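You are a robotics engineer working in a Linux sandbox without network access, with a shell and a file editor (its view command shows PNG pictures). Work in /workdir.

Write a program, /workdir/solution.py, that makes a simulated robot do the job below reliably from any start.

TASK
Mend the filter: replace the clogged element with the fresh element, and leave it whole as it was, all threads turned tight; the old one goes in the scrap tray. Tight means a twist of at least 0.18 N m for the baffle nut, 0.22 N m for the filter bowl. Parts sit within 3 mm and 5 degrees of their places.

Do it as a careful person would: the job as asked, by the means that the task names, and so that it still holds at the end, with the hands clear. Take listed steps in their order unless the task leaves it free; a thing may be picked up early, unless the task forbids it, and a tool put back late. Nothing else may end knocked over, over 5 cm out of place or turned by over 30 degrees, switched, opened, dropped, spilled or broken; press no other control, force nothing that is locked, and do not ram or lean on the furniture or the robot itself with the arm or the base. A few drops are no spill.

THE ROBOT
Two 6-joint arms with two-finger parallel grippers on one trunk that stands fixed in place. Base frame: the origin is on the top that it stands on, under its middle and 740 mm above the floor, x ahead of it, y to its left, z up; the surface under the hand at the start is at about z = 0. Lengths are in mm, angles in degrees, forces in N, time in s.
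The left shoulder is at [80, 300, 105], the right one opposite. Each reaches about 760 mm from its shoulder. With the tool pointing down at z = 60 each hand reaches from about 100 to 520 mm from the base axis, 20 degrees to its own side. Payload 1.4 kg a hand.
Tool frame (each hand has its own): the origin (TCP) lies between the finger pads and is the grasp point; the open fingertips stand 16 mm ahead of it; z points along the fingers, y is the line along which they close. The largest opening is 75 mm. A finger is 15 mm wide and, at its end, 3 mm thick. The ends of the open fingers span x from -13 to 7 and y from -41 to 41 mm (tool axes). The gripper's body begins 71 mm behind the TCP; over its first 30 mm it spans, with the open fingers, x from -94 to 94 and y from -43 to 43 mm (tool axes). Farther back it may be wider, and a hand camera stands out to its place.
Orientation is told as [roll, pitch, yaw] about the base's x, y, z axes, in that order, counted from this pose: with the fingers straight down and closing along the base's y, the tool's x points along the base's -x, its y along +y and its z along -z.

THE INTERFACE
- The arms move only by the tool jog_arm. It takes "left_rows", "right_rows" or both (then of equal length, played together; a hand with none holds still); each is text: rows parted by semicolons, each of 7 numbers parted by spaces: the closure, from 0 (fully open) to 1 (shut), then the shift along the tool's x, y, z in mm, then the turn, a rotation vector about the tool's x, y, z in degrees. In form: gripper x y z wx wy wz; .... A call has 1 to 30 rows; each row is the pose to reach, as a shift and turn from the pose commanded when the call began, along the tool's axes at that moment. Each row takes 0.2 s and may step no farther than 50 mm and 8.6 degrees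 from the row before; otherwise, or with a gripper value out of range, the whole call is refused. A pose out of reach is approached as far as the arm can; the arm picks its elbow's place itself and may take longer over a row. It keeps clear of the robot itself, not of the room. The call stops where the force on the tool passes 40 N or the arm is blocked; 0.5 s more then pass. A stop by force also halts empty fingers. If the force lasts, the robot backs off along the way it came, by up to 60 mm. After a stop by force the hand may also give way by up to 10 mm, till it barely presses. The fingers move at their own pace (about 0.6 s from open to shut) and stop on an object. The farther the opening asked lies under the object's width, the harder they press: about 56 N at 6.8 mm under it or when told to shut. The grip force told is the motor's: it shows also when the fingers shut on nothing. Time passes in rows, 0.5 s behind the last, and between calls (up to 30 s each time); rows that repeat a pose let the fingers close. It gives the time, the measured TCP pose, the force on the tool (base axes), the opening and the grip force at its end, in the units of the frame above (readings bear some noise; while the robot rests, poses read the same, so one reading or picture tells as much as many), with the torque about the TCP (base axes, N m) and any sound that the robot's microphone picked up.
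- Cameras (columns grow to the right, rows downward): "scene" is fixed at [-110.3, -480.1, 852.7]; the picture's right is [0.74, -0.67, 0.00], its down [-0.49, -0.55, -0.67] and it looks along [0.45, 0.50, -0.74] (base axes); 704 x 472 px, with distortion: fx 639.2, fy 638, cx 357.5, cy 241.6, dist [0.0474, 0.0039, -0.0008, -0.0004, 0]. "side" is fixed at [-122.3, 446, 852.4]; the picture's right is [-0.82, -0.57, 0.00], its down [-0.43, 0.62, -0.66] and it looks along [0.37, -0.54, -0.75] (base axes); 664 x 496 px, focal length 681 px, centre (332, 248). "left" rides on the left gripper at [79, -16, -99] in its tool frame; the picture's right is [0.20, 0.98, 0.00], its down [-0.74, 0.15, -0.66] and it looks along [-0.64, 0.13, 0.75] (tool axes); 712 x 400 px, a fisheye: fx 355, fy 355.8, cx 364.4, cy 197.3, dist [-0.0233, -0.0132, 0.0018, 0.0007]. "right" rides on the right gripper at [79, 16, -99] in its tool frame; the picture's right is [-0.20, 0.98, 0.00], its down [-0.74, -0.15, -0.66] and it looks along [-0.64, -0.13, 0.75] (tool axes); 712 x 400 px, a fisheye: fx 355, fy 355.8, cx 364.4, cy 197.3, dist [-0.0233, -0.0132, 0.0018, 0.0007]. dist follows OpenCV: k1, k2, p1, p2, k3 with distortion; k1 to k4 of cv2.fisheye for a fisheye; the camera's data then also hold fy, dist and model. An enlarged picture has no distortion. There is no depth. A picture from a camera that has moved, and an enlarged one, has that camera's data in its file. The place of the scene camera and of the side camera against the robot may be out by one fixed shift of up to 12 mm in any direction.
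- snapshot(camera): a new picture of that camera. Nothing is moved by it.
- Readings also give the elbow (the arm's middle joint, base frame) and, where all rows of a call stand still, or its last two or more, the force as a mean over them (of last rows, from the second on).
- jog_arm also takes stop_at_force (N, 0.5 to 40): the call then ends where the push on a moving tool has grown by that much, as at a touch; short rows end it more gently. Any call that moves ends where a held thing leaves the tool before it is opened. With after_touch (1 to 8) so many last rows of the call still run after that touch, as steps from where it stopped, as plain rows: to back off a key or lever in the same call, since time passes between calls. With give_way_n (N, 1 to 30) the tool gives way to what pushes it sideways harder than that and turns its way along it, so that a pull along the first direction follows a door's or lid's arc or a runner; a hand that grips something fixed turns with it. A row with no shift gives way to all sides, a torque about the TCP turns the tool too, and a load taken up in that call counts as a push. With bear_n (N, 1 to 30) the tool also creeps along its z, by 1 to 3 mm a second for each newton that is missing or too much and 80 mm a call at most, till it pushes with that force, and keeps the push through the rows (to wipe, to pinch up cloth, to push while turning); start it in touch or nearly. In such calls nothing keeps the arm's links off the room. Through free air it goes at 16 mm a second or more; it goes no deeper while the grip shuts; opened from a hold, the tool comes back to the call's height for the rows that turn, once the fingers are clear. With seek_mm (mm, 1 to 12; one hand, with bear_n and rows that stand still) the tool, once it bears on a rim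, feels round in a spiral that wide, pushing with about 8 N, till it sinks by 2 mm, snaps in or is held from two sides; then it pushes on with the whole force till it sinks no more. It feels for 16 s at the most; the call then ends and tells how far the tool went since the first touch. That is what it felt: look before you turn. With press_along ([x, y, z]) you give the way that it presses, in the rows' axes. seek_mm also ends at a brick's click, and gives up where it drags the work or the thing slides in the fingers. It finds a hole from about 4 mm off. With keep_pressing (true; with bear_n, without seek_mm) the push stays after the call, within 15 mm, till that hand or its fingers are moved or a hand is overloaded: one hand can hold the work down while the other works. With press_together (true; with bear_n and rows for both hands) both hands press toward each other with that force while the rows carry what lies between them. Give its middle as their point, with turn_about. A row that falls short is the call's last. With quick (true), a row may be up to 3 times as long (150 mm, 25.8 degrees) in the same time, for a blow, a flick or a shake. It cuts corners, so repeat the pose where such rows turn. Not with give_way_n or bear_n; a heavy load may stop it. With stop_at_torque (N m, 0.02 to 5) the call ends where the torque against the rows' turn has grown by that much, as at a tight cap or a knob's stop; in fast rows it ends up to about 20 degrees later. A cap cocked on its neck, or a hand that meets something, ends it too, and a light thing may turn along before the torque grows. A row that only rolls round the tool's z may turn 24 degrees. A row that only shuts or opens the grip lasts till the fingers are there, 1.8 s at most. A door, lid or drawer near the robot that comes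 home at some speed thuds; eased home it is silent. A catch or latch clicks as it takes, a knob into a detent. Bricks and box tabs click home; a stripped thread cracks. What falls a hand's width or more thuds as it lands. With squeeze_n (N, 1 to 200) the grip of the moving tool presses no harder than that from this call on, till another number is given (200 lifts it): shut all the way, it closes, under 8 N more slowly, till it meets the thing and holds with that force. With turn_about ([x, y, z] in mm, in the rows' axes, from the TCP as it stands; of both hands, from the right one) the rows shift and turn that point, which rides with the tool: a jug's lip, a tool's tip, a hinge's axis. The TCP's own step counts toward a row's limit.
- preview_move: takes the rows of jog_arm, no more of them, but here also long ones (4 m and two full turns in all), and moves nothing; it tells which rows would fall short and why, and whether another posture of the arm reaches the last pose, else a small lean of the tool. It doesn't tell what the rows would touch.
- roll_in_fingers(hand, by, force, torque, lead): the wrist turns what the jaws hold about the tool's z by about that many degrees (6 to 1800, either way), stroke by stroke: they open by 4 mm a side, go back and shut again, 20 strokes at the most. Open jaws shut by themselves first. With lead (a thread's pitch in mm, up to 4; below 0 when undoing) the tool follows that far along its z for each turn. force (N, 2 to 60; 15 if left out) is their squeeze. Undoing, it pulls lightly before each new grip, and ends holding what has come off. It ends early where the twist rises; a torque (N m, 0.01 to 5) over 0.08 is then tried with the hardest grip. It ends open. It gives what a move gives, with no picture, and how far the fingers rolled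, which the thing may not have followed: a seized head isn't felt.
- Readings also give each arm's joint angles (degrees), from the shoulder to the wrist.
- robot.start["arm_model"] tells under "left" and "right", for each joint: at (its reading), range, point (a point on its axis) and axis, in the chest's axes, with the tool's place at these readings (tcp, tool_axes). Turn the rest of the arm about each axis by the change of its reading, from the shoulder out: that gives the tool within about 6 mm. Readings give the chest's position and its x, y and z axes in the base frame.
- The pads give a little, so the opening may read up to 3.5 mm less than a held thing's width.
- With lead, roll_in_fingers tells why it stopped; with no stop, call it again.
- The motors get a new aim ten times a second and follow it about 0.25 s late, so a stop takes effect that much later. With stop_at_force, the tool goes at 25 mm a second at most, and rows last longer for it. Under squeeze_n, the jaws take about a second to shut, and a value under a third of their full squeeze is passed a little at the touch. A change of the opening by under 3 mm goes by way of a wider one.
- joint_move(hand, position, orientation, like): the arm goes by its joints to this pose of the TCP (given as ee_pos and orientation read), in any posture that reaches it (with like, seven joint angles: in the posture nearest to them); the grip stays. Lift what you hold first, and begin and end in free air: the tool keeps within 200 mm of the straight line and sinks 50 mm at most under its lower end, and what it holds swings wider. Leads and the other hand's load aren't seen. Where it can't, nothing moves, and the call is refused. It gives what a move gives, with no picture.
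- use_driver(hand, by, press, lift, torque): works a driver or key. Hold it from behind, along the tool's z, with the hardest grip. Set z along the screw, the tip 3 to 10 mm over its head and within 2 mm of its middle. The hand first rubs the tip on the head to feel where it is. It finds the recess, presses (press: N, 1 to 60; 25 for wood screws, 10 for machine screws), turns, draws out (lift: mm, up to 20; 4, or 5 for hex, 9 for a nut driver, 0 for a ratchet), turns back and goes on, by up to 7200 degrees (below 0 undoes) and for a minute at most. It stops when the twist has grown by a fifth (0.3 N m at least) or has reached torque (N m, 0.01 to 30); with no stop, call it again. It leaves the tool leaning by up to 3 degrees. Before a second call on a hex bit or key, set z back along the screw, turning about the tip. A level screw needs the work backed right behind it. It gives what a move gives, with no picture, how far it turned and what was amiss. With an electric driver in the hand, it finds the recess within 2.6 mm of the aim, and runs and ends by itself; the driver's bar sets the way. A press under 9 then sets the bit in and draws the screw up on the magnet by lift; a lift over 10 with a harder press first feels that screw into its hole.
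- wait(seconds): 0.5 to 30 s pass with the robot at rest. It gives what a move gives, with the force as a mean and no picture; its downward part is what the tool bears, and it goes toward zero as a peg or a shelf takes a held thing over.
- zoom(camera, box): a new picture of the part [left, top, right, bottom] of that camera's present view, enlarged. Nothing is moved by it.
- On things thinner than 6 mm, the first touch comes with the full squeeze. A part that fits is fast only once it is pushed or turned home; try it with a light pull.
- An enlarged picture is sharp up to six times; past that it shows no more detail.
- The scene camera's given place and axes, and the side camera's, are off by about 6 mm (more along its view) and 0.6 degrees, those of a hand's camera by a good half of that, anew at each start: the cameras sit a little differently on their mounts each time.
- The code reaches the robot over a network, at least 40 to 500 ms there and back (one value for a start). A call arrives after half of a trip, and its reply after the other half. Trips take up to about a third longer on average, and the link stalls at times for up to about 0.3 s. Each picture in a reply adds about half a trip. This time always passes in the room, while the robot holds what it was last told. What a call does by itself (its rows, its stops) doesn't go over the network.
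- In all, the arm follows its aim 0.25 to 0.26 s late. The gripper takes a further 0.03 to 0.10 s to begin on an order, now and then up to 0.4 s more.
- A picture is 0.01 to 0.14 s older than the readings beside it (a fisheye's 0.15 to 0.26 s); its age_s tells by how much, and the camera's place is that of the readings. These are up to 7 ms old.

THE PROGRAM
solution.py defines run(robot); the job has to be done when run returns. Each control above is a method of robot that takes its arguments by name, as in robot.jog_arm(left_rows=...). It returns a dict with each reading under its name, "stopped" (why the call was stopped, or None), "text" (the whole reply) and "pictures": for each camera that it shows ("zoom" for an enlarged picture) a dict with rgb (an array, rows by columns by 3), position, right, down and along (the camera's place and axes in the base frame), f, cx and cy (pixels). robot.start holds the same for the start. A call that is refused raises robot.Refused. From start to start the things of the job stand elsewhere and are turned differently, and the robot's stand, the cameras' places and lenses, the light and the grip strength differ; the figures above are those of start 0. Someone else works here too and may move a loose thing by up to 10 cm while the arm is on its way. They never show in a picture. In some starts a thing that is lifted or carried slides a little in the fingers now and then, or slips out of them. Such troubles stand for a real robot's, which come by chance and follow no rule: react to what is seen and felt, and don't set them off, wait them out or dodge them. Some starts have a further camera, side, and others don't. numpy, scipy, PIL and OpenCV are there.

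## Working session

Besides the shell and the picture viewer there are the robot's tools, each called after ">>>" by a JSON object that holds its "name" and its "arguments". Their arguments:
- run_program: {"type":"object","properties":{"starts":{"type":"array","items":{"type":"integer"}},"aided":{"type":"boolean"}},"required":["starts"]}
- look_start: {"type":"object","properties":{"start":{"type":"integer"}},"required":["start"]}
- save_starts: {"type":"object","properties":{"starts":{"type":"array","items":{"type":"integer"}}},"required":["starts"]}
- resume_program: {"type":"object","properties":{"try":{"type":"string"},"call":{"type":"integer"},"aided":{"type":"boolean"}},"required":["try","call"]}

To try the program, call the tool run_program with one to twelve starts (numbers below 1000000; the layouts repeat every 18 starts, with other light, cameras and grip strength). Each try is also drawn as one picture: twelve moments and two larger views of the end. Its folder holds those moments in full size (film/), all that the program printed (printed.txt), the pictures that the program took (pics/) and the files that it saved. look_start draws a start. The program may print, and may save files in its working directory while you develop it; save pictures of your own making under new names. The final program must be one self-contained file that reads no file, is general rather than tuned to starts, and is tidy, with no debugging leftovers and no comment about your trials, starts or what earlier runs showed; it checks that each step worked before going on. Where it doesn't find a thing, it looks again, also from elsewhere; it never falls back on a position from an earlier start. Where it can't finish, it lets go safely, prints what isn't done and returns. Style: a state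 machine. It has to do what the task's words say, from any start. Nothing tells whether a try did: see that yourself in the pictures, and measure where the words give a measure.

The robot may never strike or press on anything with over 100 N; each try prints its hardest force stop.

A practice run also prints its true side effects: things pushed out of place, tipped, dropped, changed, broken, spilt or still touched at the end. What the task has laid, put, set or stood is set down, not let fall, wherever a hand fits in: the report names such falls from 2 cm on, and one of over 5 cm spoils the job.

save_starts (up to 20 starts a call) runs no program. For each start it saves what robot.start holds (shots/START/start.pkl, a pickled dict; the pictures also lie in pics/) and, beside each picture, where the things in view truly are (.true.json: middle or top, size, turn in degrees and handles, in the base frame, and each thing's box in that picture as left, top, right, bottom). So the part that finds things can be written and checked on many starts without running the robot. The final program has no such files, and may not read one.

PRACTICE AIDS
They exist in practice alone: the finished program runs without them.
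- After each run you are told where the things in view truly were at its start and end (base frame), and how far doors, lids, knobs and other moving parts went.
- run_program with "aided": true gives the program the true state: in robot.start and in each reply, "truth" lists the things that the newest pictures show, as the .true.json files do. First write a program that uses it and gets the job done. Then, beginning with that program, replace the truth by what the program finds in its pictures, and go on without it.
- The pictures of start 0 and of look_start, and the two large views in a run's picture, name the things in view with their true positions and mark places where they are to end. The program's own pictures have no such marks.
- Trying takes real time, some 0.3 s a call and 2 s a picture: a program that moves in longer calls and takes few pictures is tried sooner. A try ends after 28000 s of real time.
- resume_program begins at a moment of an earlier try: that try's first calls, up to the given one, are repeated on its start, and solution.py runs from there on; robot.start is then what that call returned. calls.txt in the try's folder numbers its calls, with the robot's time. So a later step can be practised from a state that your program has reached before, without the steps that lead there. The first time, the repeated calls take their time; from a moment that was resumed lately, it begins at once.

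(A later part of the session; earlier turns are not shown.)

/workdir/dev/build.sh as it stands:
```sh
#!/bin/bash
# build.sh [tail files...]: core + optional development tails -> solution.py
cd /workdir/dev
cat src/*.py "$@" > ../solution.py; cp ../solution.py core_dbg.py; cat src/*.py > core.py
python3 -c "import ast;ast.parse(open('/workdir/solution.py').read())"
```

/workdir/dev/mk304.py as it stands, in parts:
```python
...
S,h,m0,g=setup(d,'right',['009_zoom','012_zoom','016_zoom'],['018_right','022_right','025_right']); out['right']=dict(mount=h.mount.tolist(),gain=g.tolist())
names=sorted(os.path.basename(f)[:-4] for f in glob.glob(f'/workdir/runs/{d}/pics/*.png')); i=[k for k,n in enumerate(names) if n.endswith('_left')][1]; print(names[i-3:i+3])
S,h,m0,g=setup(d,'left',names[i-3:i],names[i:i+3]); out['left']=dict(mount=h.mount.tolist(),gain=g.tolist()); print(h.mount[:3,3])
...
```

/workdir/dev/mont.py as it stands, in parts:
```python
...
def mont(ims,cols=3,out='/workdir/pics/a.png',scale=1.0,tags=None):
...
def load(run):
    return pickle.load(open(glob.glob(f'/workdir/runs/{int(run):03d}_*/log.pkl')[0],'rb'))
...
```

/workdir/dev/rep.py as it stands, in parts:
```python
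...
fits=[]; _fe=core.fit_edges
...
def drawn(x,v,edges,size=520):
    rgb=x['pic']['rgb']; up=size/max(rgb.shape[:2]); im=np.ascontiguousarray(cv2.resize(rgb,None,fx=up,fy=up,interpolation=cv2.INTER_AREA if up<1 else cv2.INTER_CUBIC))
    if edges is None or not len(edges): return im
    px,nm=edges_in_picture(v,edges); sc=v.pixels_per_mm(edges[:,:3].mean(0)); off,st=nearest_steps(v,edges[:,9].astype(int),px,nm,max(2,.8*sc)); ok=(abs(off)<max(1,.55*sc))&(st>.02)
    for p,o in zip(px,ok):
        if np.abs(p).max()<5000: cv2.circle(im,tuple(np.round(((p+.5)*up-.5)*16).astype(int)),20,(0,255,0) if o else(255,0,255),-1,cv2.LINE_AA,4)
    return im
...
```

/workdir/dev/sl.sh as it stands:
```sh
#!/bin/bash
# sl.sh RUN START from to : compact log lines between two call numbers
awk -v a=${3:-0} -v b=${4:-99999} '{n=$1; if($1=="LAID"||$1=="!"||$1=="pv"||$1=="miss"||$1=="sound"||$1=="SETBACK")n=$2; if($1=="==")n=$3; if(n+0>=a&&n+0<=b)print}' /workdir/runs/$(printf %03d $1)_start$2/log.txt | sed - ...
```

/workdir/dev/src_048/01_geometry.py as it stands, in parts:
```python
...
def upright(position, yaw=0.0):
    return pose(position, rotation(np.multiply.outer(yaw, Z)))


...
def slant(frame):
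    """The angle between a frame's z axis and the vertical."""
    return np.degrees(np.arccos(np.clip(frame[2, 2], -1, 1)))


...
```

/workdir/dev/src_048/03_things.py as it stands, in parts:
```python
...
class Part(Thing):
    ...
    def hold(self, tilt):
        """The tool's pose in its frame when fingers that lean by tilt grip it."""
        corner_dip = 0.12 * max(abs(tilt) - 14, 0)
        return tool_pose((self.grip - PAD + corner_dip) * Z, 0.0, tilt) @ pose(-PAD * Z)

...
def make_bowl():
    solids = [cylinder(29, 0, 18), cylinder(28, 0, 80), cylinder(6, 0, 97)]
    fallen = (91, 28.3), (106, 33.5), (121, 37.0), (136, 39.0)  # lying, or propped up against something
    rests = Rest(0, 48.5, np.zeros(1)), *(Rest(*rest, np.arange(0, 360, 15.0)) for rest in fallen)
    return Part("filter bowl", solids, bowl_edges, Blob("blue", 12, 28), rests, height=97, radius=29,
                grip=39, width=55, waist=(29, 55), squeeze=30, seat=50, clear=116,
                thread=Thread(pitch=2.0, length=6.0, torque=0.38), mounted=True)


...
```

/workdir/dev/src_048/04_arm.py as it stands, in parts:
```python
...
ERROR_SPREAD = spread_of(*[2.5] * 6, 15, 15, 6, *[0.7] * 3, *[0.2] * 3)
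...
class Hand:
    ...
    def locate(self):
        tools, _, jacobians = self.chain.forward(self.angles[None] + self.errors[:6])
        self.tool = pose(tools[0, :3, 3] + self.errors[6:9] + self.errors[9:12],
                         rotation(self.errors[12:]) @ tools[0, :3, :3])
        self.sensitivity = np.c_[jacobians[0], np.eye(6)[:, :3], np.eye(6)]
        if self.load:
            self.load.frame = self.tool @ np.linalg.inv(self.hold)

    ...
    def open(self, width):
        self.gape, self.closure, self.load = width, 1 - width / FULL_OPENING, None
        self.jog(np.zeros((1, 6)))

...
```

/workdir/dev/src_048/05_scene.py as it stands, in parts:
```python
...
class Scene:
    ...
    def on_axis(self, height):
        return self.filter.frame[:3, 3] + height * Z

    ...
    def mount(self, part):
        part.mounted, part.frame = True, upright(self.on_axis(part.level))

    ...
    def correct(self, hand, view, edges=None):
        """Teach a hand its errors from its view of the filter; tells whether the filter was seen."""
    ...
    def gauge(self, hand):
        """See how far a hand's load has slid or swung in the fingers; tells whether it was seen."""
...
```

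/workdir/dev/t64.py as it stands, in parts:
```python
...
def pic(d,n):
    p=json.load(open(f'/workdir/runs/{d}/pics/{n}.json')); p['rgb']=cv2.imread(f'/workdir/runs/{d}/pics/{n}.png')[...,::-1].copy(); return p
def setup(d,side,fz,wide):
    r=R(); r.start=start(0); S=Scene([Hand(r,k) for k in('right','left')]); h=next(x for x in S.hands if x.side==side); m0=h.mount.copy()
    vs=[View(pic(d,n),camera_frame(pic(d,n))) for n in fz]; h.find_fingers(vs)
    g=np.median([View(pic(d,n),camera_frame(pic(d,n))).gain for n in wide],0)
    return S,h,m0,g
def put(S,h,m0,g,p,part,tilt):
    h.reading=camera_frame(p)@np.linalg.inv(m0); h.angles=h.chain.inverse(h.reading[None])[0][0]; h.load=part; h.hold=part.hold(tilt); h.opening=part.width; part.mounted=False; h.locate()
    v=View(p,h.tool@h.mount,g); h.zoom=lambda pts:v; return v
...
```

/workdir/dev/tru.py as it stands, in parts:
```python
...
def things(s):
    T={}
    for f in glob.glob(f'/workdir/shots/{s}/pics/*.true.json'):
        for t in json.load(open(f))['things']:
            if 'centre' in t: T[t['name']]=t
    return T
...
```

```bash
cd /workdir/runs/046_start310; awk '$1+0>=330{printf "%s:%s:%s ", $1,$2,substr($4,1,3)}' calls.txt | cut -c1-1500; echo; python3 - <<'E'
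import json,glob
for f in sorted(glob.glob('pics/*.json'))[-16:]:
    j=json.load(open(f)); print(f[5:-5],j['position'],j['along'])
E
```

```text
330:557.8:jog 331:559.2:jog 332:560.6:jog 333:561.6:jog 334:563.4:jog 335:563.9:pre 336:564.9:jog 337:565.0:pre 338:568.1:jog 339:568.2:zoo 340:568.5:pre 341:569.9:jog 342:573.0:jog 343:574.6:jog 344:576.4:jog 345:576.5:zoo 346:576.8:pre 347:576.9:pre 348:580.9:jog 349:581.0:zoo 350:581.2:zoo 351:582.4:jog 352:585.4:jog 353:586.4:jog 354:587.4:jog 355:589.9:jog 356:591.9:jog 357:592.0:zoo 358:592.3:pre 359:592.4:pre 360:592.4:zoo 361:592.7:zoo 362:593.8:jog 363:596.8:jog 364:597.8:jog 365:598.8:jog 366:601.4:jog 367:606.8:jog 368:608.4:jog 369:609.6:jog 370:610.5:jog 371:613.1:jog 372:613.2:zoo 373:615.0:jog 374:619.0:jog 375:620.0:jog 376:622.5:jog 377:624.1:jog 378:628.5:jog 379:629.5:jog 380:632.1:jog 381:633.7:jog 382:637.3:jog 383:638.2:jog 384:640.8:jog 385:642.4:jog 386:646.0:jog 387:647.0:jog 388:649.6:jog 389:651.2:jog 390:658.6:jog 391:659.5:jog 392:662.1:jog 393:663.7:jog 394:664.9:jog 395:665.9:jog 396:667.3:jog 397:668.8:jog 398:670.2:jog 399:671.6:jog 400:673.0:jog 401:674.4:jog 402:675.7:jog 403:677.1:jog 404:678.5:jog 405:679.5:jog 406:681.9:jog 407:682.0:pre 408:682.1:pre 409:682.2:pre 410:687.6:jog 411:689.0:jog 412:689.1:pre 413:693.7:jog 414:693.8:zoo 415:694.1:zoo 416:694.3:pre 417:698.9:jog 

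286_zoom [189.5, -322.8, 169.7] [0.5946, -0.3217, -0.7368]
292_zoom [193.7, -320.4, 157.2] [0.5852, -0.3209, -0.7447]
297_zoom [268.0, -176.3, 232.0] [-0.349, 0.553, -0.7566]
298_zoom [268.0, -176.3, 232.1] [-0.3492, 0.5527, -0.7567]
310_zoom [268.2, -177.3, 222.2] [-0.3421, 0.5708, -0.7464]
337_zoom [268.1, -177.1, 216.8] [-0.3482, 0.5702, -0.744]
383_zoom [31.9, -166.2, 227.0] [0.4592, 0.4931, -0.7389]
389_zoom [30.7, -164.6, 176.4] [0.4596, 0.4885, -0.7417]
393_zoom [265.2, -176.6, 257.1] [-0.3368, 0.5609, -0.7563]
394_zoom [265.2, -176.6, 257.1] [-0.3368, 0.5609, -0.7562]
402_zoom [269.0, -175.2, 260.3] [-0.3489, 0.5572, -0.7535]
405_zoom [269.3, -175.6, 260.2] [-0.3484, 0.557, -0.7539]
406_zoom [269.3, -175.6, 260.2] [-0.3484, 0.557, -0.7539]
417_zoom [270.6, -176.1, 196.5] [-0.3438, 0.5696, -0.7465]
462_zoom [125.8, 199.6, 237.2] [0.5543, -0.3012, -0.776]
463_zoom [125.8, 199.6, 237.2] [0.5542, -0.3012, -0.776]
```

```bash
cd /workdir/dev; ls ../runs/046_start310/pics | grep png | head -12 | tr '\n' ' '; cat > t68.py <<'E'
from t64 import *
import os
d='046_start310'; names=sorted(os.path.basename(f)[:-4] for f in glob.glob(f'/workdir/runs/{d}/pics/*.png')); i=[k for k,n in enumerate(names) if n.endswith('_right')][1]
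S,h,m0,g=setup(d,'right',names[i-3:i],names[i:i+3]); ims=[];tags=[]
for n in('389_zoom','393_zoom','394_zoom','402_zoom','405_zoom','406_zoom'):
    p=pic(d,n); S.filter.frame=None; v=put(S,h,m0,g,p,S.bowl,0); del fits[:]; r=S.gauge(h); f,e=max(fits,key=lambda a:a[0].quality)
    print(n,r,round(f.quality,2),h.hold[:3,3],np.degrees(h.hold[:2,2]),h.tool[:3,3])
    if n in('393_zoom','405_zoom'):
        S.filter.frame=upright([*things(310%18)['filter bowl']['centre'][:2],0]); S.mount(S.nut); S.mount(S.fresh); S.clogged.mounted=False; h.errors[:]=0; h.spread=ERROR_SPREAD.copy(); h.locate(); v.frame=h.tool@h.mount; fr=v.frame.copy()
        ok=S.correct(h,v); f,e=fits[-1]; v.frame=fr; print('   correct',ok,f.quality,f.count,'foot',S.bowl.frame[:3,3]-S.on_axis(0),slant(S.bowl.frame)); h.errors[:]=0
    ims.append(drawn(dict(pic=p),v,e,560)); tags.append(n)
mont(ims,cols=3,tags=tags)
E
python3 t68.py
```

```text
000_left.png 000_right.png 000_scene.png 000_side.png 013_zoom.png 017_zoom.png 020_zoom.png 022_right.png 026_right.png 029_right.png 034_zoom.png 038_zoom.png 389_zoom True 0.98 [ 0.7  0.2 37.3] [-0.4 -0.9] [  85.7 -103.7   78.5]
393_zoom True 0.89 [ 2.9  0.1 37.6] [ 0.2 -0.5] [ 223.  -108.9  157.4]
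   correct True 0.9741379310344828 113 foot [ -2.3  -1.8 116.1] 0.6723820914169168
394_zoom True 0.9 [ 2.9  0.1 37.4] [ 0.4 -0.5] [ 223.  -108.9  157.4]
402_zoom True 0.92 [ 4.   0.  41.7] [ 0.1 -0. ] [ 225.2 -108.   161. ]
405_zoom True 0.95 [ 3.7  0.  41.4] [ 0.6 -0.1] [ 225.5 -108.4  160.8]
   correct True 0.9649122807017544 110 foot [  1.   -2.2 115.7] 0.7936851166697282
406_zoom True 0.92 [ 4.   0.  41.7] [0. 0.] [ 225.5 -108.4  160.8]
```

View /workdir/pics/a.png

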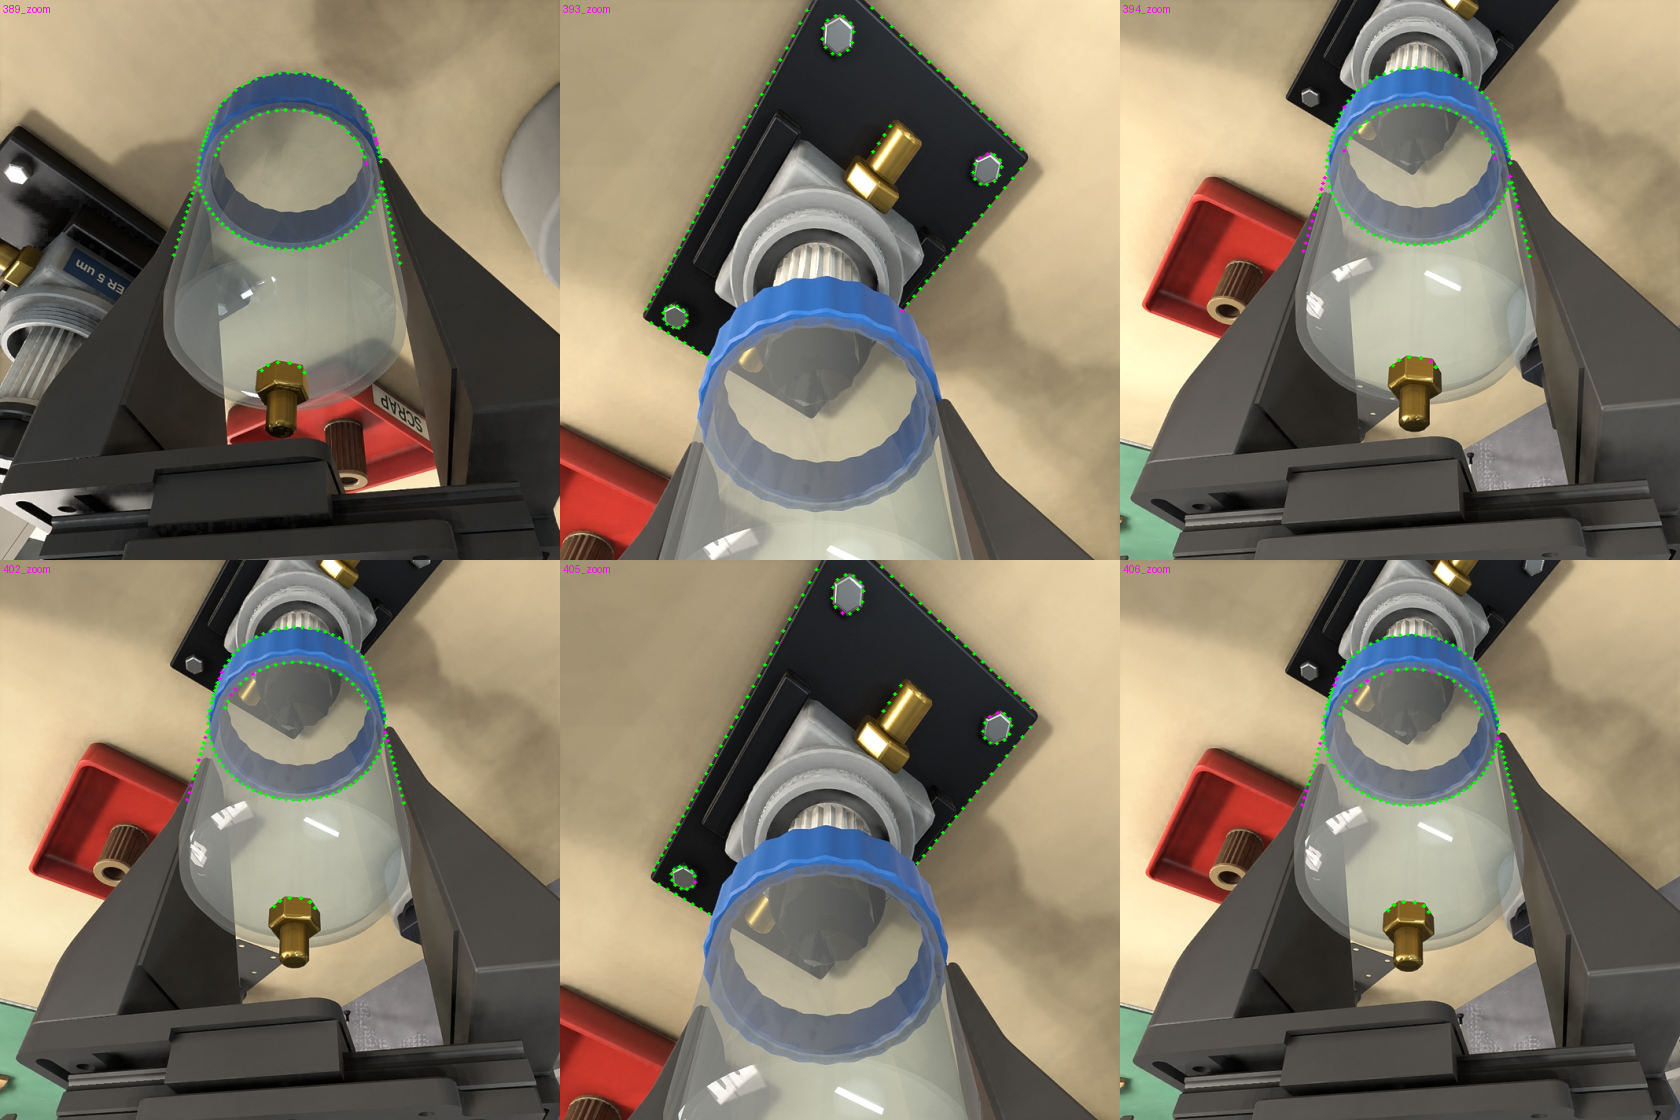

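```bash
cd /workdir/dev; ./build.sh trace.py; cat scan.sh
```

```text
#!/bin/bash
# scan.sh RUN : anything unusual in the logs of a batch
for f in /workdir/runs/$(printf %03d $1)_start*/log.txt; do s=$(basename $(dirname $f)); grep -E "SETBACK|sound|miss|(look_at|gauge|correct) .*False|look_at.* !| find " $f | sed -E 's/ +/ /g; s/\[ /[/g; s/ [RL]\[.*Mz-?[0-9.]+//' | cut -c1-${2:-130} | head -${3:-6} | sed "s/^/${s#*start}: /"; done
```

>>> {"name": "run_program", "arguments": {"starts": [268,269,270,271,272,273,274,275,276,277,278,279], "aided": true}}

```text
start 268: the program ran to its end; ended at 758 s after 427 calls; force stops 0; side effects: none; picture: runs/049_start268/film.png
truly, at the start (base frame, mm): fresh element middle [397.0, -87.0, 20.0], turned -129.0 degrees; baffle nut middle [280.0, -110.0, 99.0], turned -90.0 degrees; filter bowl middle [280.0, -110.0, 99.0], turned -90.0 degrees; clogged element middle [280.0, -110.0, 70.0], turned -90.0 degrees; scrap tray top [290.0, 110.0, 4.0], turned -90.0 degrees; scrap tray middle [290.0, 110.0, 13.0], turned -90.0 degrees; leaflet middle [591.0, -10.0, 133.0], turned -107.0 degrees
truly, at the end (base frame, mm): fresh element middle [280.0, -109.0, 70.0], turned -120.0 degrees; baffle nut middle [280.0, -110.0, 99.0], turned -11.0 degrees; filter bowl middle [280.0, -110.0, 99.0], turned 3.0 degrees; clogged element middle [292.0, 117.0, 24.0], turned -71.0 degrees; scrap tray top [290.0, 110.0, 4.0], turned -90.0 degrees; scrap tray middle [290.0, 110.0, 13.0], turned -90.0 degrees
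The filter is mended.

start 269: the program ran to its end; ended at 743 s after 453 calls; force stops 0; side effects: none; picture: runs/049_start269/film.png
truly, at the start (base frame, mm): fresh element middle [137.0, -254.0, 20.0], turned -75.0 degrees; baffle nut middle [280.0, -60.0, 99.0], turned -90.0 degrees; filter bowl middle [280.0, -60.0, 99.0], turned -90.0 degrees; clogged element middle [280.0, -60.0, 70.0], turned -90.0 degrees; scrap tray top [290.0, 160.0, 4.0], turned -90.0 degrees; scrap tray middle [290.0, 160.0, 13.0], turned -90.0 degrees; leaflet middle [606.0, -99.0, 133.0], turned -96.0 degrees
truly, at the end (base frame, mm): fresh element middle [280.0, -59.0, 70.0], turned -117.0 degrees; baffle nut middle [280.0, -60.0, 99.0], turned -18.0 degrees; filter bowl middle [280.0, -60.0, 99.0], turned -4.0 degrees; clogged element middle [287.0, 163.0, 24.0], turned -65.0 degrees; scrap tray top [290.0, 160.0, 4.0], turned -90.0 degrees; scrap tray middle [290.0, 160.0, 13.0], turned -90.0 degrees
The filter is mended.

start 270: the program ran to its end; ended at 816 s after 425 calls; force stops 0; side effects: none; picture: runs/049_start270/film.png
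truly, at the start (base frame, mm): fresh element middle [205.0, 34.0, 20.0], turned 14.0 degrees; baffle nut middle [280.0, -60.0, 99.0], turned -90.0 degrees; filter bowl middle [280.0, -60.0, 99.0], turned -90.0 degrees; clogged element middle [280.0, -60.0, 70.0], turned -90.0 degrees; scrap tray top [290.0, 160.0, 4.0], turned -90.0 degrees; leaflet middle [521.0, -170.0, 133.0], turned -87.0 degrees; scrap tray middle [290.0, 160.0, 13.0], turned -90.0 degrees
truly, at the end (base frame, mm): fresh element middle [280.0, -60.0, 70.0], turned -56.0 degrees; baffle nut middle [280.0, -60.0, 99.0], turned -16.0 degrees; filter bowl middle [280.0, -60.0, 99.0], turned 1.0 degrees; clogged element middle [290.0, 161.0, 24.0], turned -63.0 degrees; scrap tray top [290.0, 160.0, 4.0], turned -90.0 degrees; scrap tray middle [290.0, 160.0, 13.0], turned -90.0 degrees; leaflet middle [521.0, -170.0, 133.0], turned -87.0 degrees
The filter is mended.

start 271: the program ran to its end; ended at 730 s after 410 calls; force stops 0; side effects: none; picture: runs/049_start271/film.png
truly, at the start (base frame, mm): fresh element middle [399.0, -196.0, 20.0], turned -103.0 degrees; baffle nut middle [280.0, -110.0, 99.0], turned -90.0 degrees; filter bowl middle [280.0, -110.0, 99.0], turned -90.0 degrees; clogged element middle [280.0, -110.0, 70.0], turned -90.0 degrees; scrap tray top [290.0, 110.0, 4.0], turned -90.0 degrees; scrap tray middle [290.0, 110.0, 13.0], turned -90.0 degrees; leaflet middle [621.0, -136.0, 133.0], turned -86.0 degrees
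truly, at the end (base frame, mm): fresh element middle [280.0, -110.0, 70.0], turned -78.0 degrees; baffle nut middle [280.0, -110.0, 99.0], turned -8.0 degrees; filter bowl middle [280.0, -110.0, 99.0], turned 52.0 degrees; clogged element middle [291.0, 111.0, 24.0], turned -70.0 degrees; scrap tray top [290.0, 110.0, 4.0], turned -90.0 degrees; scrap tray middle [290.0, 110.0, 13.0], turned -90.0 degrees
The filter is mended.

start 272: the program ran to its end; ended at 718 s after 428 calls; force stops 0; side effects: none; picture: runs/049_start272/film.png
truly, at the start (base frame, mm): fresh element middle [59.0, -68.0, 20.0], turned 98.0 degrees; baffle nut middle [180.0, -10.0, 99.0], turned -90.0 degrees; filter bowl middle [180.0, -10.0, 99.0], turned -90.0 degrees; clogged element middle [180.0, -10.0, 70.0], turned -90.0 degrees; scrap tray top [190.0, 210.0, 4.0], turned -90.0 degrees; scrap tray middle [190.0, 210.0, 13.0], turned -90.0 degrees; leaflet middle [391.0, 44.0, 133.0], turned -85.0 degrees
truly, at the end (base frame, mm): fresh element middle [180.0, -10.0, 70.0], turned 36.0 degrees; baffle nut middle [180.0, -10.0, 99.0], turned 19.0 degrees; filter bowl middle [180.0, -10.0, 99.0], turned 51.0 degrees; clogged element middle [191.0, 210.0, 24.0], turned -46.0 degrees; scrap tray top [190.0, 210.0, 4.0], turned -90.0 degrees; scrap tray middle [190.0, 210.0, 13.0], turned -90.0 degrees; leaflet middle [389.0, 45.0, 133.0], turned -85.0 degrees
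The filter is mended.

start 273: the program ran to its end; ended at 746 s after 449 calls; force stops 0; side effects: none; picture: runs/049_start273/film.png
truly, at the start (base frame, mm): fresh element middle [197.0, -160.0, 20.0], turned -177.0 degrees; baffle nut middle [280.0, -10.0, 99.0], turned -90.0 degrees; filter bowl middle [280.0, -10.0, 99.0], turned -90.0 degrees; clogged element middle [280.0, -10.0, 70.0], turned -90.0 degrees; scrap tray top [290.0, 210.0, 4.0], turned -90.0 degrees; scrap tray middle [290.0, 210.0, 13.0], turned -90.0 degrees; leaflet middle [478.0, 9.0, 133.0], turned -91.0 degrees
truly, at the end (base frame, mm): fresh element middle [279.0, -10.0, 70.0], turned -148.0 degrees; baffle nut middle [280.0, -10.0, 99.0], turned 21.0 degrees; filter bowl middle [280.0, -10.0, 99.0], turned 21.0 degrees; clogged element middle [294.0, 211.0, 24.0], turned -59.0 degrees; scrap tray top [290.0, 210.0, 4.0], turned -90.0 degrees; scrap tray middle [290.0, 210.0, 13.0], turned -90.0 degrees
The filter is mended.

start 274: the program ran to its end; ended at 826 s after 416 calls; force stops 0; side effects: none; picture: runs/049_start274/film.png
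truly, at the start (base frame, mm): fresh element middle [274.0, -221.0, 20.0], turned 144.0 degrees; baffle nut middle [230.0, -110.0, 99.0], turned -90.0 degrees; filter bowl middle [230.0, -110.0, 99.0], turned -90.0 degrees; clogged element middle [230.0, -110.0, 70.0], turned -90.0 degrees; scrap tray top [240.0, 110.0, 4.0], turned -90.0 degrees; leaflet middle [510.0, -205.0, 133.0], turned -104.0 degrees; scrap tray middle [240.0, 110.0, 13.0], turned -90.0 degrees
truly, at the end (base frame, mm): fresh element middle [229.0, -110.0, 70.0], turned 122.0 degrees; baffle nut middle [230.0, -110.0, 99.0], turned -42.0 degrees; filter bowl middle [230.0, -110.0, 99.0], turned 49.0 degrees; clogged element middle [242.0, 112.0, 24.0], turned -71.0 degrees; scrap tray top [240.0, 110.0, 4.0], turned -90.0 degrees; scrap tray middle [240.0, 110.0, 13.0], turned -90.0 degrees; leaflet middle [510.0, -205.0, 133.0], turned -104.0 degrees
The filter is mended.

start 275: the program ran to its end; ended at 729 s after 429 calls; force stops 0; side effects: none; picture: runs/049_start275/film.png
truly, at the start (base frame, mm): fresh element middle [169.0, -119.0, 20.0], turned -60.0 degrees; baffle nut middle [280.0, -10.0, 99.0], turned -90.0 degrees; filter bowl middle [280.0, -10.0, 99.0], turned -90.0 degrees; clogged element middle [280.0, -10.0, 70.0], turned -90.0 degrees; scrap tray top [290.0, 210.0, 4.0], turned -90.0 degrees; scrap tray middle [290.0, 210.0, 13.0], turned -90.0 degrees; leaflet middle [627.0, -60.0, 133.0], turned -85.0 degrees
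truly, at the end (base frame, mm): fresh element middle [280.0, -11.0, 70.0], turned -66.0 degrees; baffle nut middle [280.0, -10.0, 99.0], turned -2.0 degrees; filter bowl middle [280.0, -10.0, 99.0], turned 51.0 degrees; clogged element middle [295.0, 211.0, 24.0], turned -58.0 degrees; scrap tray top [290.0, 210.0, 4.0], turned -90.0 degrees; scrap tray middle [290.0, 210.0, 13.0], turned -90.0 degrees
The filter is mended.

start 276: the program ran to its end; ended at 803 s after 416 calls; force stops 0; side effects: none; picture: runs/049_start276/film.png
truly, at the start (base frame, mm): fresh element middle [366.0, -116.0, 20.0], turned 38.0 degrees; baffle nut middle [280.0, -10.0, 99.0], turned -90.0 degrees; filter bowl middle [280.0, -10.0, 99.0], turned -90.0 degrees; clogged element middle [280.0, -10.0, 70.0], turned -90.0 degrees; scrap tray top [290.0, 210.0, 4.0], turned -90.0 degrees; scrap tray middle [290.0, 210.0, 13.0], turned -90.0 degrees; leaflet middle [583.0, -7.0, 133.0], turned -82.0 degrees
truly, at the end (base frame, mm): fresh element middle [279.0, -10.0, 70.0], turned 62.0 degrees; baffle nut middle [280.0, -10.0, 99.0], turned 1.0 degrees; filter bowl middle [280.0, -10.0, 99.0], turned 0.0 degrees; clogged element middle [294.0, 210.0, 24.0], turned -60.0 degrees; scrap tray top [290.0, 210.0, 4.0], turned -90.0 degrees; scrap tray middle [290.0, 210.0, 13.0], turned -90.0 degrees
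The filter is mended.

start 277: the program ran to its end; ended at 749 s after 412 calls; force stops 0; side effects: none; picture: runs/049_start277/film.png
truly, at the start (base frame, mm): fresh element middle [398.0, -97.0, 20.0], turned -66.0 degrees; baffle nut middle [280.0, -110.0, 99.0], turned -90.0 degrees; filter bowl middle [280.0, -110.0, 99.0], turned -90.0 degrees; clogged element middle [280.0, -110.0, 70.0], turned -90.0 degrees; scrap tray top [290.0, 110.0, 4.0], turned -90.0 degrees; leaflet middle [554.0, -220.0, 133.0], turned -91.0 degrees; scrap tray middle [290.0, 110.0, 13.0], turned -90.0 degrees
truly, at the end (base frame, mm): fresh element middle [280.0, -110.0, 70.0], turned -65.0 degrees; baffle nut middle [280.0, -110.0, 99.0], turned -4.0 degrees; filter bowl middle [280.0, -110.0, 99.0], turned 51.0 degrees; clogged element middle [291.0, 117.0, 24.0], turned -72.0 degrees; scrap tray top [290.0, 110.0, 4.0], turned -90.0 degrees; scrap tray middle [290.0, 110.0, 13.0], turned -90.0 degrees; leaflet middle [554.0, -220.0, 133.0], turned -91.0 degrees
The filter is mended.

start 278: the program ran to its end; ended at 759 s after 465 calls; force stops 0; side effects: none; picture: runs/049_start278/film.png
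truly, at the start (base frame, mm): fresh element middle [224.0, -116.0, 20.0], turned 2.0 degrees; baffle nut middle [280.0, -10.0, 99.0], turned -90.0 degrees; filter bowl middle [280.0, -10.0, 99.0], turned -90.0 degrees; clogged element middle [280.0, -10.0, 70.0], turned -90.0 degrees; scrap tray top [290.0, 210.0, 4.0], turned -90.0 degrees; scrap tray middle [290.0, 210.0, 13.0], turned -90.0 degrees; leaflet middle [529.0, 96.0, 133.0], turned -72.0 degrees
truly, at the end (base frame, mm): fresh element middle [280.0, -10.0, 70.0], turned 8.0 degrees; baffle nut middle [280.0, -10.0, 99.0], turned 27.0 degrees; filter bowl middle [280.0, -10.0, 99.0], turned -32.0 degrees; clogged element middle [290.0, 212.0, 24.0], turned -53.0 degrees; scrap tray top [290.0, 210.0, 4.0], turned -90.0 degrees; scrap tray middle [290.0, 210.0, 13.0], turned -90.0 degrees; leaflet middle [529.0, 96.0, 133.0], turned -72.0 degrees
Setback in 'take the baffle nut off': the baffle nut has slipped out of the fingers
Setback in 'screw the baffle nut on tight': the grip on the baffle nut is 0 mm wide
The filter is mended.

start 279: the program ran to its end; ended at 726 s after 423 calls; force stops 0; side effects: none; picture: runs/049_start279/film.png
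truly, at the start (base frame, mm): fresh element middle [265.0, -134.0, 20.0], turned -141.0 degrees; baffle nut middle [280.0, -10.0, 99.0], turned -90.0 degrees; filter bowl middle [280.0, -10.0, 99.0], turned -90.0 degrees; clogged element middle [280.0, -10.0, 70.0], turned -90.0 degrees; scrap tray top [290.0, 210.0, 4.0], turned -90.0 degrees; scrap tray middle [290.0, 210.0, 13.0], turned -90.0 degrees; leaflet middle [498.0, -35.0, 133.0], turned -90.0 degrees
truly, at the end (base frame, mm): fresh element middle [280.0, -9.0, 70.0], turned -126.0 degrees; baffle nut middle [280.0, -10.0, 99.0], turned -5.0 degrees; filter bowl middle [280.0, -10.0, 99.0], turned 0.0 degrees; clogged element middle [295.0, 210.0, 24.0], turned -56.0 degrees; scrap tray top [290.0, 210.0, 4.0], turned -90.0 degrees; scrap tray middle [290.0, 210.0, 13.0], turned -90.0 degrees
The filter is mended.
```

```bash
cd /workdir/dev; ./build.sh; ./scan.sh 49 150 8; grep -n SETBACK ../runs/049_start278/log.txt; n=$(grep SETBACK ../runs/049_start278/log.txt | tail -1 | awk '{print $2}'); ./sl.sh 49 278 $((n-14)) $((n+36)) 210
```

```text
268: 46 62s correct False d [0. 0. 0. 0. -0. -0.] q0.10 n4
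269: 46 62s correct False d [0. 0. 0. -0. -0. -0.]
270: 46 70s correct False d [0. 0. 0. 0. -0. -0.] q0.34 n11
271: 46 63s correct False d [0. 0. 0. 0. 0. 0.]
271: 206 358s gauge clogged False hold [-1.5 0. 29.5] 13 0 q0.35 n21 me [8.3 219.2 89.6] t1 true [8. 219. 85.] t1
273: 371 615s find bowl 
273: 371 615s look_at bowl False q0.94 n140 me [-205.2 153. 48.5] t0 true [-208. 157. 49.] t0
274: 46 72s correct False d [0. 0. 0. -0. -0. 0.] q0.00 n0
275:  miss 246 approach [-1.4 -1.2 7.4 0.4 -0.4 -0. ] []
277: 46 67s correct False d [0. 0. 0. 0. -0. 0.]
278: 18 26s correct False d [0. 0. 0. -0. 0. 0.] q0.15 n6
278: 46 60s correct False d [0. 0. 0. 0. -0. -0.]
278: SETBACK 189 the baffle nut has slipped out of the fingers
278: 213 363s find nut 
278: SETBACK 283 the grip on the baffle nut is 0 mm wide
278: 289 461s look_at nut False q0.98 n60 me [104.1 409.8 9. ] t0 true [142. 393. 9.] t0
279:  miss 273 approach [0.7 -1.4 7.1 0.5 -0.5 -0.3] []
89:SETBACK 189 the baffle nut has slipped out of the fingers
133:SETBACK 283 the grip on the baffle nut is 0 mm wide
269 436s lift R[-4.5 -5.6 125.1] y55 l15 w54.7 F[1 0 0] Mz-0.01
270 436s correct True R[-5. -6. 124.6] y56 l15 w54.7 F[1 0 0] Mz-0.01 d [-0.6 -0.4 -0.6 -0.1 0. 0.1] q0.92 n77
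== FIT_NUT 270 cpu 36
277 449s approach left tilt 14 aside 0 merit 10 rank 0
278 449s look_at nut True L[29.5 376.5 71.5] y15 l14 w50.3 F[0 0 0] Mz0.02 q1.00 n58 me [25.6 377.3 6.1] t0 true [60. 368. 9.] t0
283 456s grip nut ! L[22.3 377.3 20.3] y14 l14 w0.1 F[0 0 0] Mz-0.01
SETBACK 283 the grip on the baffle nut is 0 mm wide
285 459s lift L[22.9 376.6 61.9] y14 l14 w50.4 F[0 0 0] Mz0.00
== FIT_NUT 285 cpu 36
288 461s approach left tilt 7 aside 0 merit 7 rank 0
289 461s spot nut True q0.98 n60 me [104.1 409.8 9. ] t0 true [142. 393. 9.] t0
289 461s look_at nut False L[24.7 377.6 68.8] y15 l7 w50.4 F[-2 0 -2] Mz0.03 q0.98 n60 me [104.1 409.8 9. ] t0 true [142. 393. 9.] t0
292 464s approach left tilt 7 aside 0 merit 7 rank 0
293 464s look_at nut True L[103.2 409.4 70.1] y17 l7 w50.4 F[0 1 0] Mz0.00 q0.95 n57 me [103.2 410.7 4.3] t0 true [142. 393. 9.] t0
299 471s grip nut L[101.3 410.8 18.3] y17 l7 w23.9 F[1 0 1] Mz0.00 hold [-1.8 -0. 23. ] 7 0
300 473s lift nut L[98.7 410.8 54.7] y17 l6 w23.9 F[-4 -1 -2] Mz0.05
301 473s gauge nut True L[98.7 410.8 54.7] y17 l6 w23.9 F[-4 -1 -2] Mz0.05 hold [-1.3 0. 21.5] 7 -0 q0.90 n46 me [99.7 411.1 42.2] t1 true [139. 395. 46.] t1
309 483s approach left tilt 7 aside 88 merit 14 rank 0
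310 483s gauge nut True L[0.3 -0.5 134.7] y29 l7 w23.6 F[0 0 2] Mz0.02 hold [-2.6 0. 22.3] 7 -0 q0.90 n46 me [2.6 0.6 121.4] t0 true [2. 0. 122.] t1
311 483s correct nut True L[0.3 -0.4 135.4] y29 l7 w23.6 F[0 0 2] Mz0.02 d [0. 0.1 0.7 0.2 -0. -0. ] q0.92 n101
316 490s lower nut 0.0 L[-2.4 -1.4 118.3] y29 l7 w23.5 F[2 -3 5] Mz0.04
319 498s comes_up nut False L[3.1 0.8 118.1] y-146 l8 w23.6 F[2 -1 4] Mz0.00
```

```bash
cd /workdir/dev; ./build.sh; diff -rq src src_048; wc -l ../solution.py; md5sum ../solution.py
```

```text
1891 ../solution.py
54dcdfbaf559f54ffd6ad6f84bfd7fe4  ../solution.py
```

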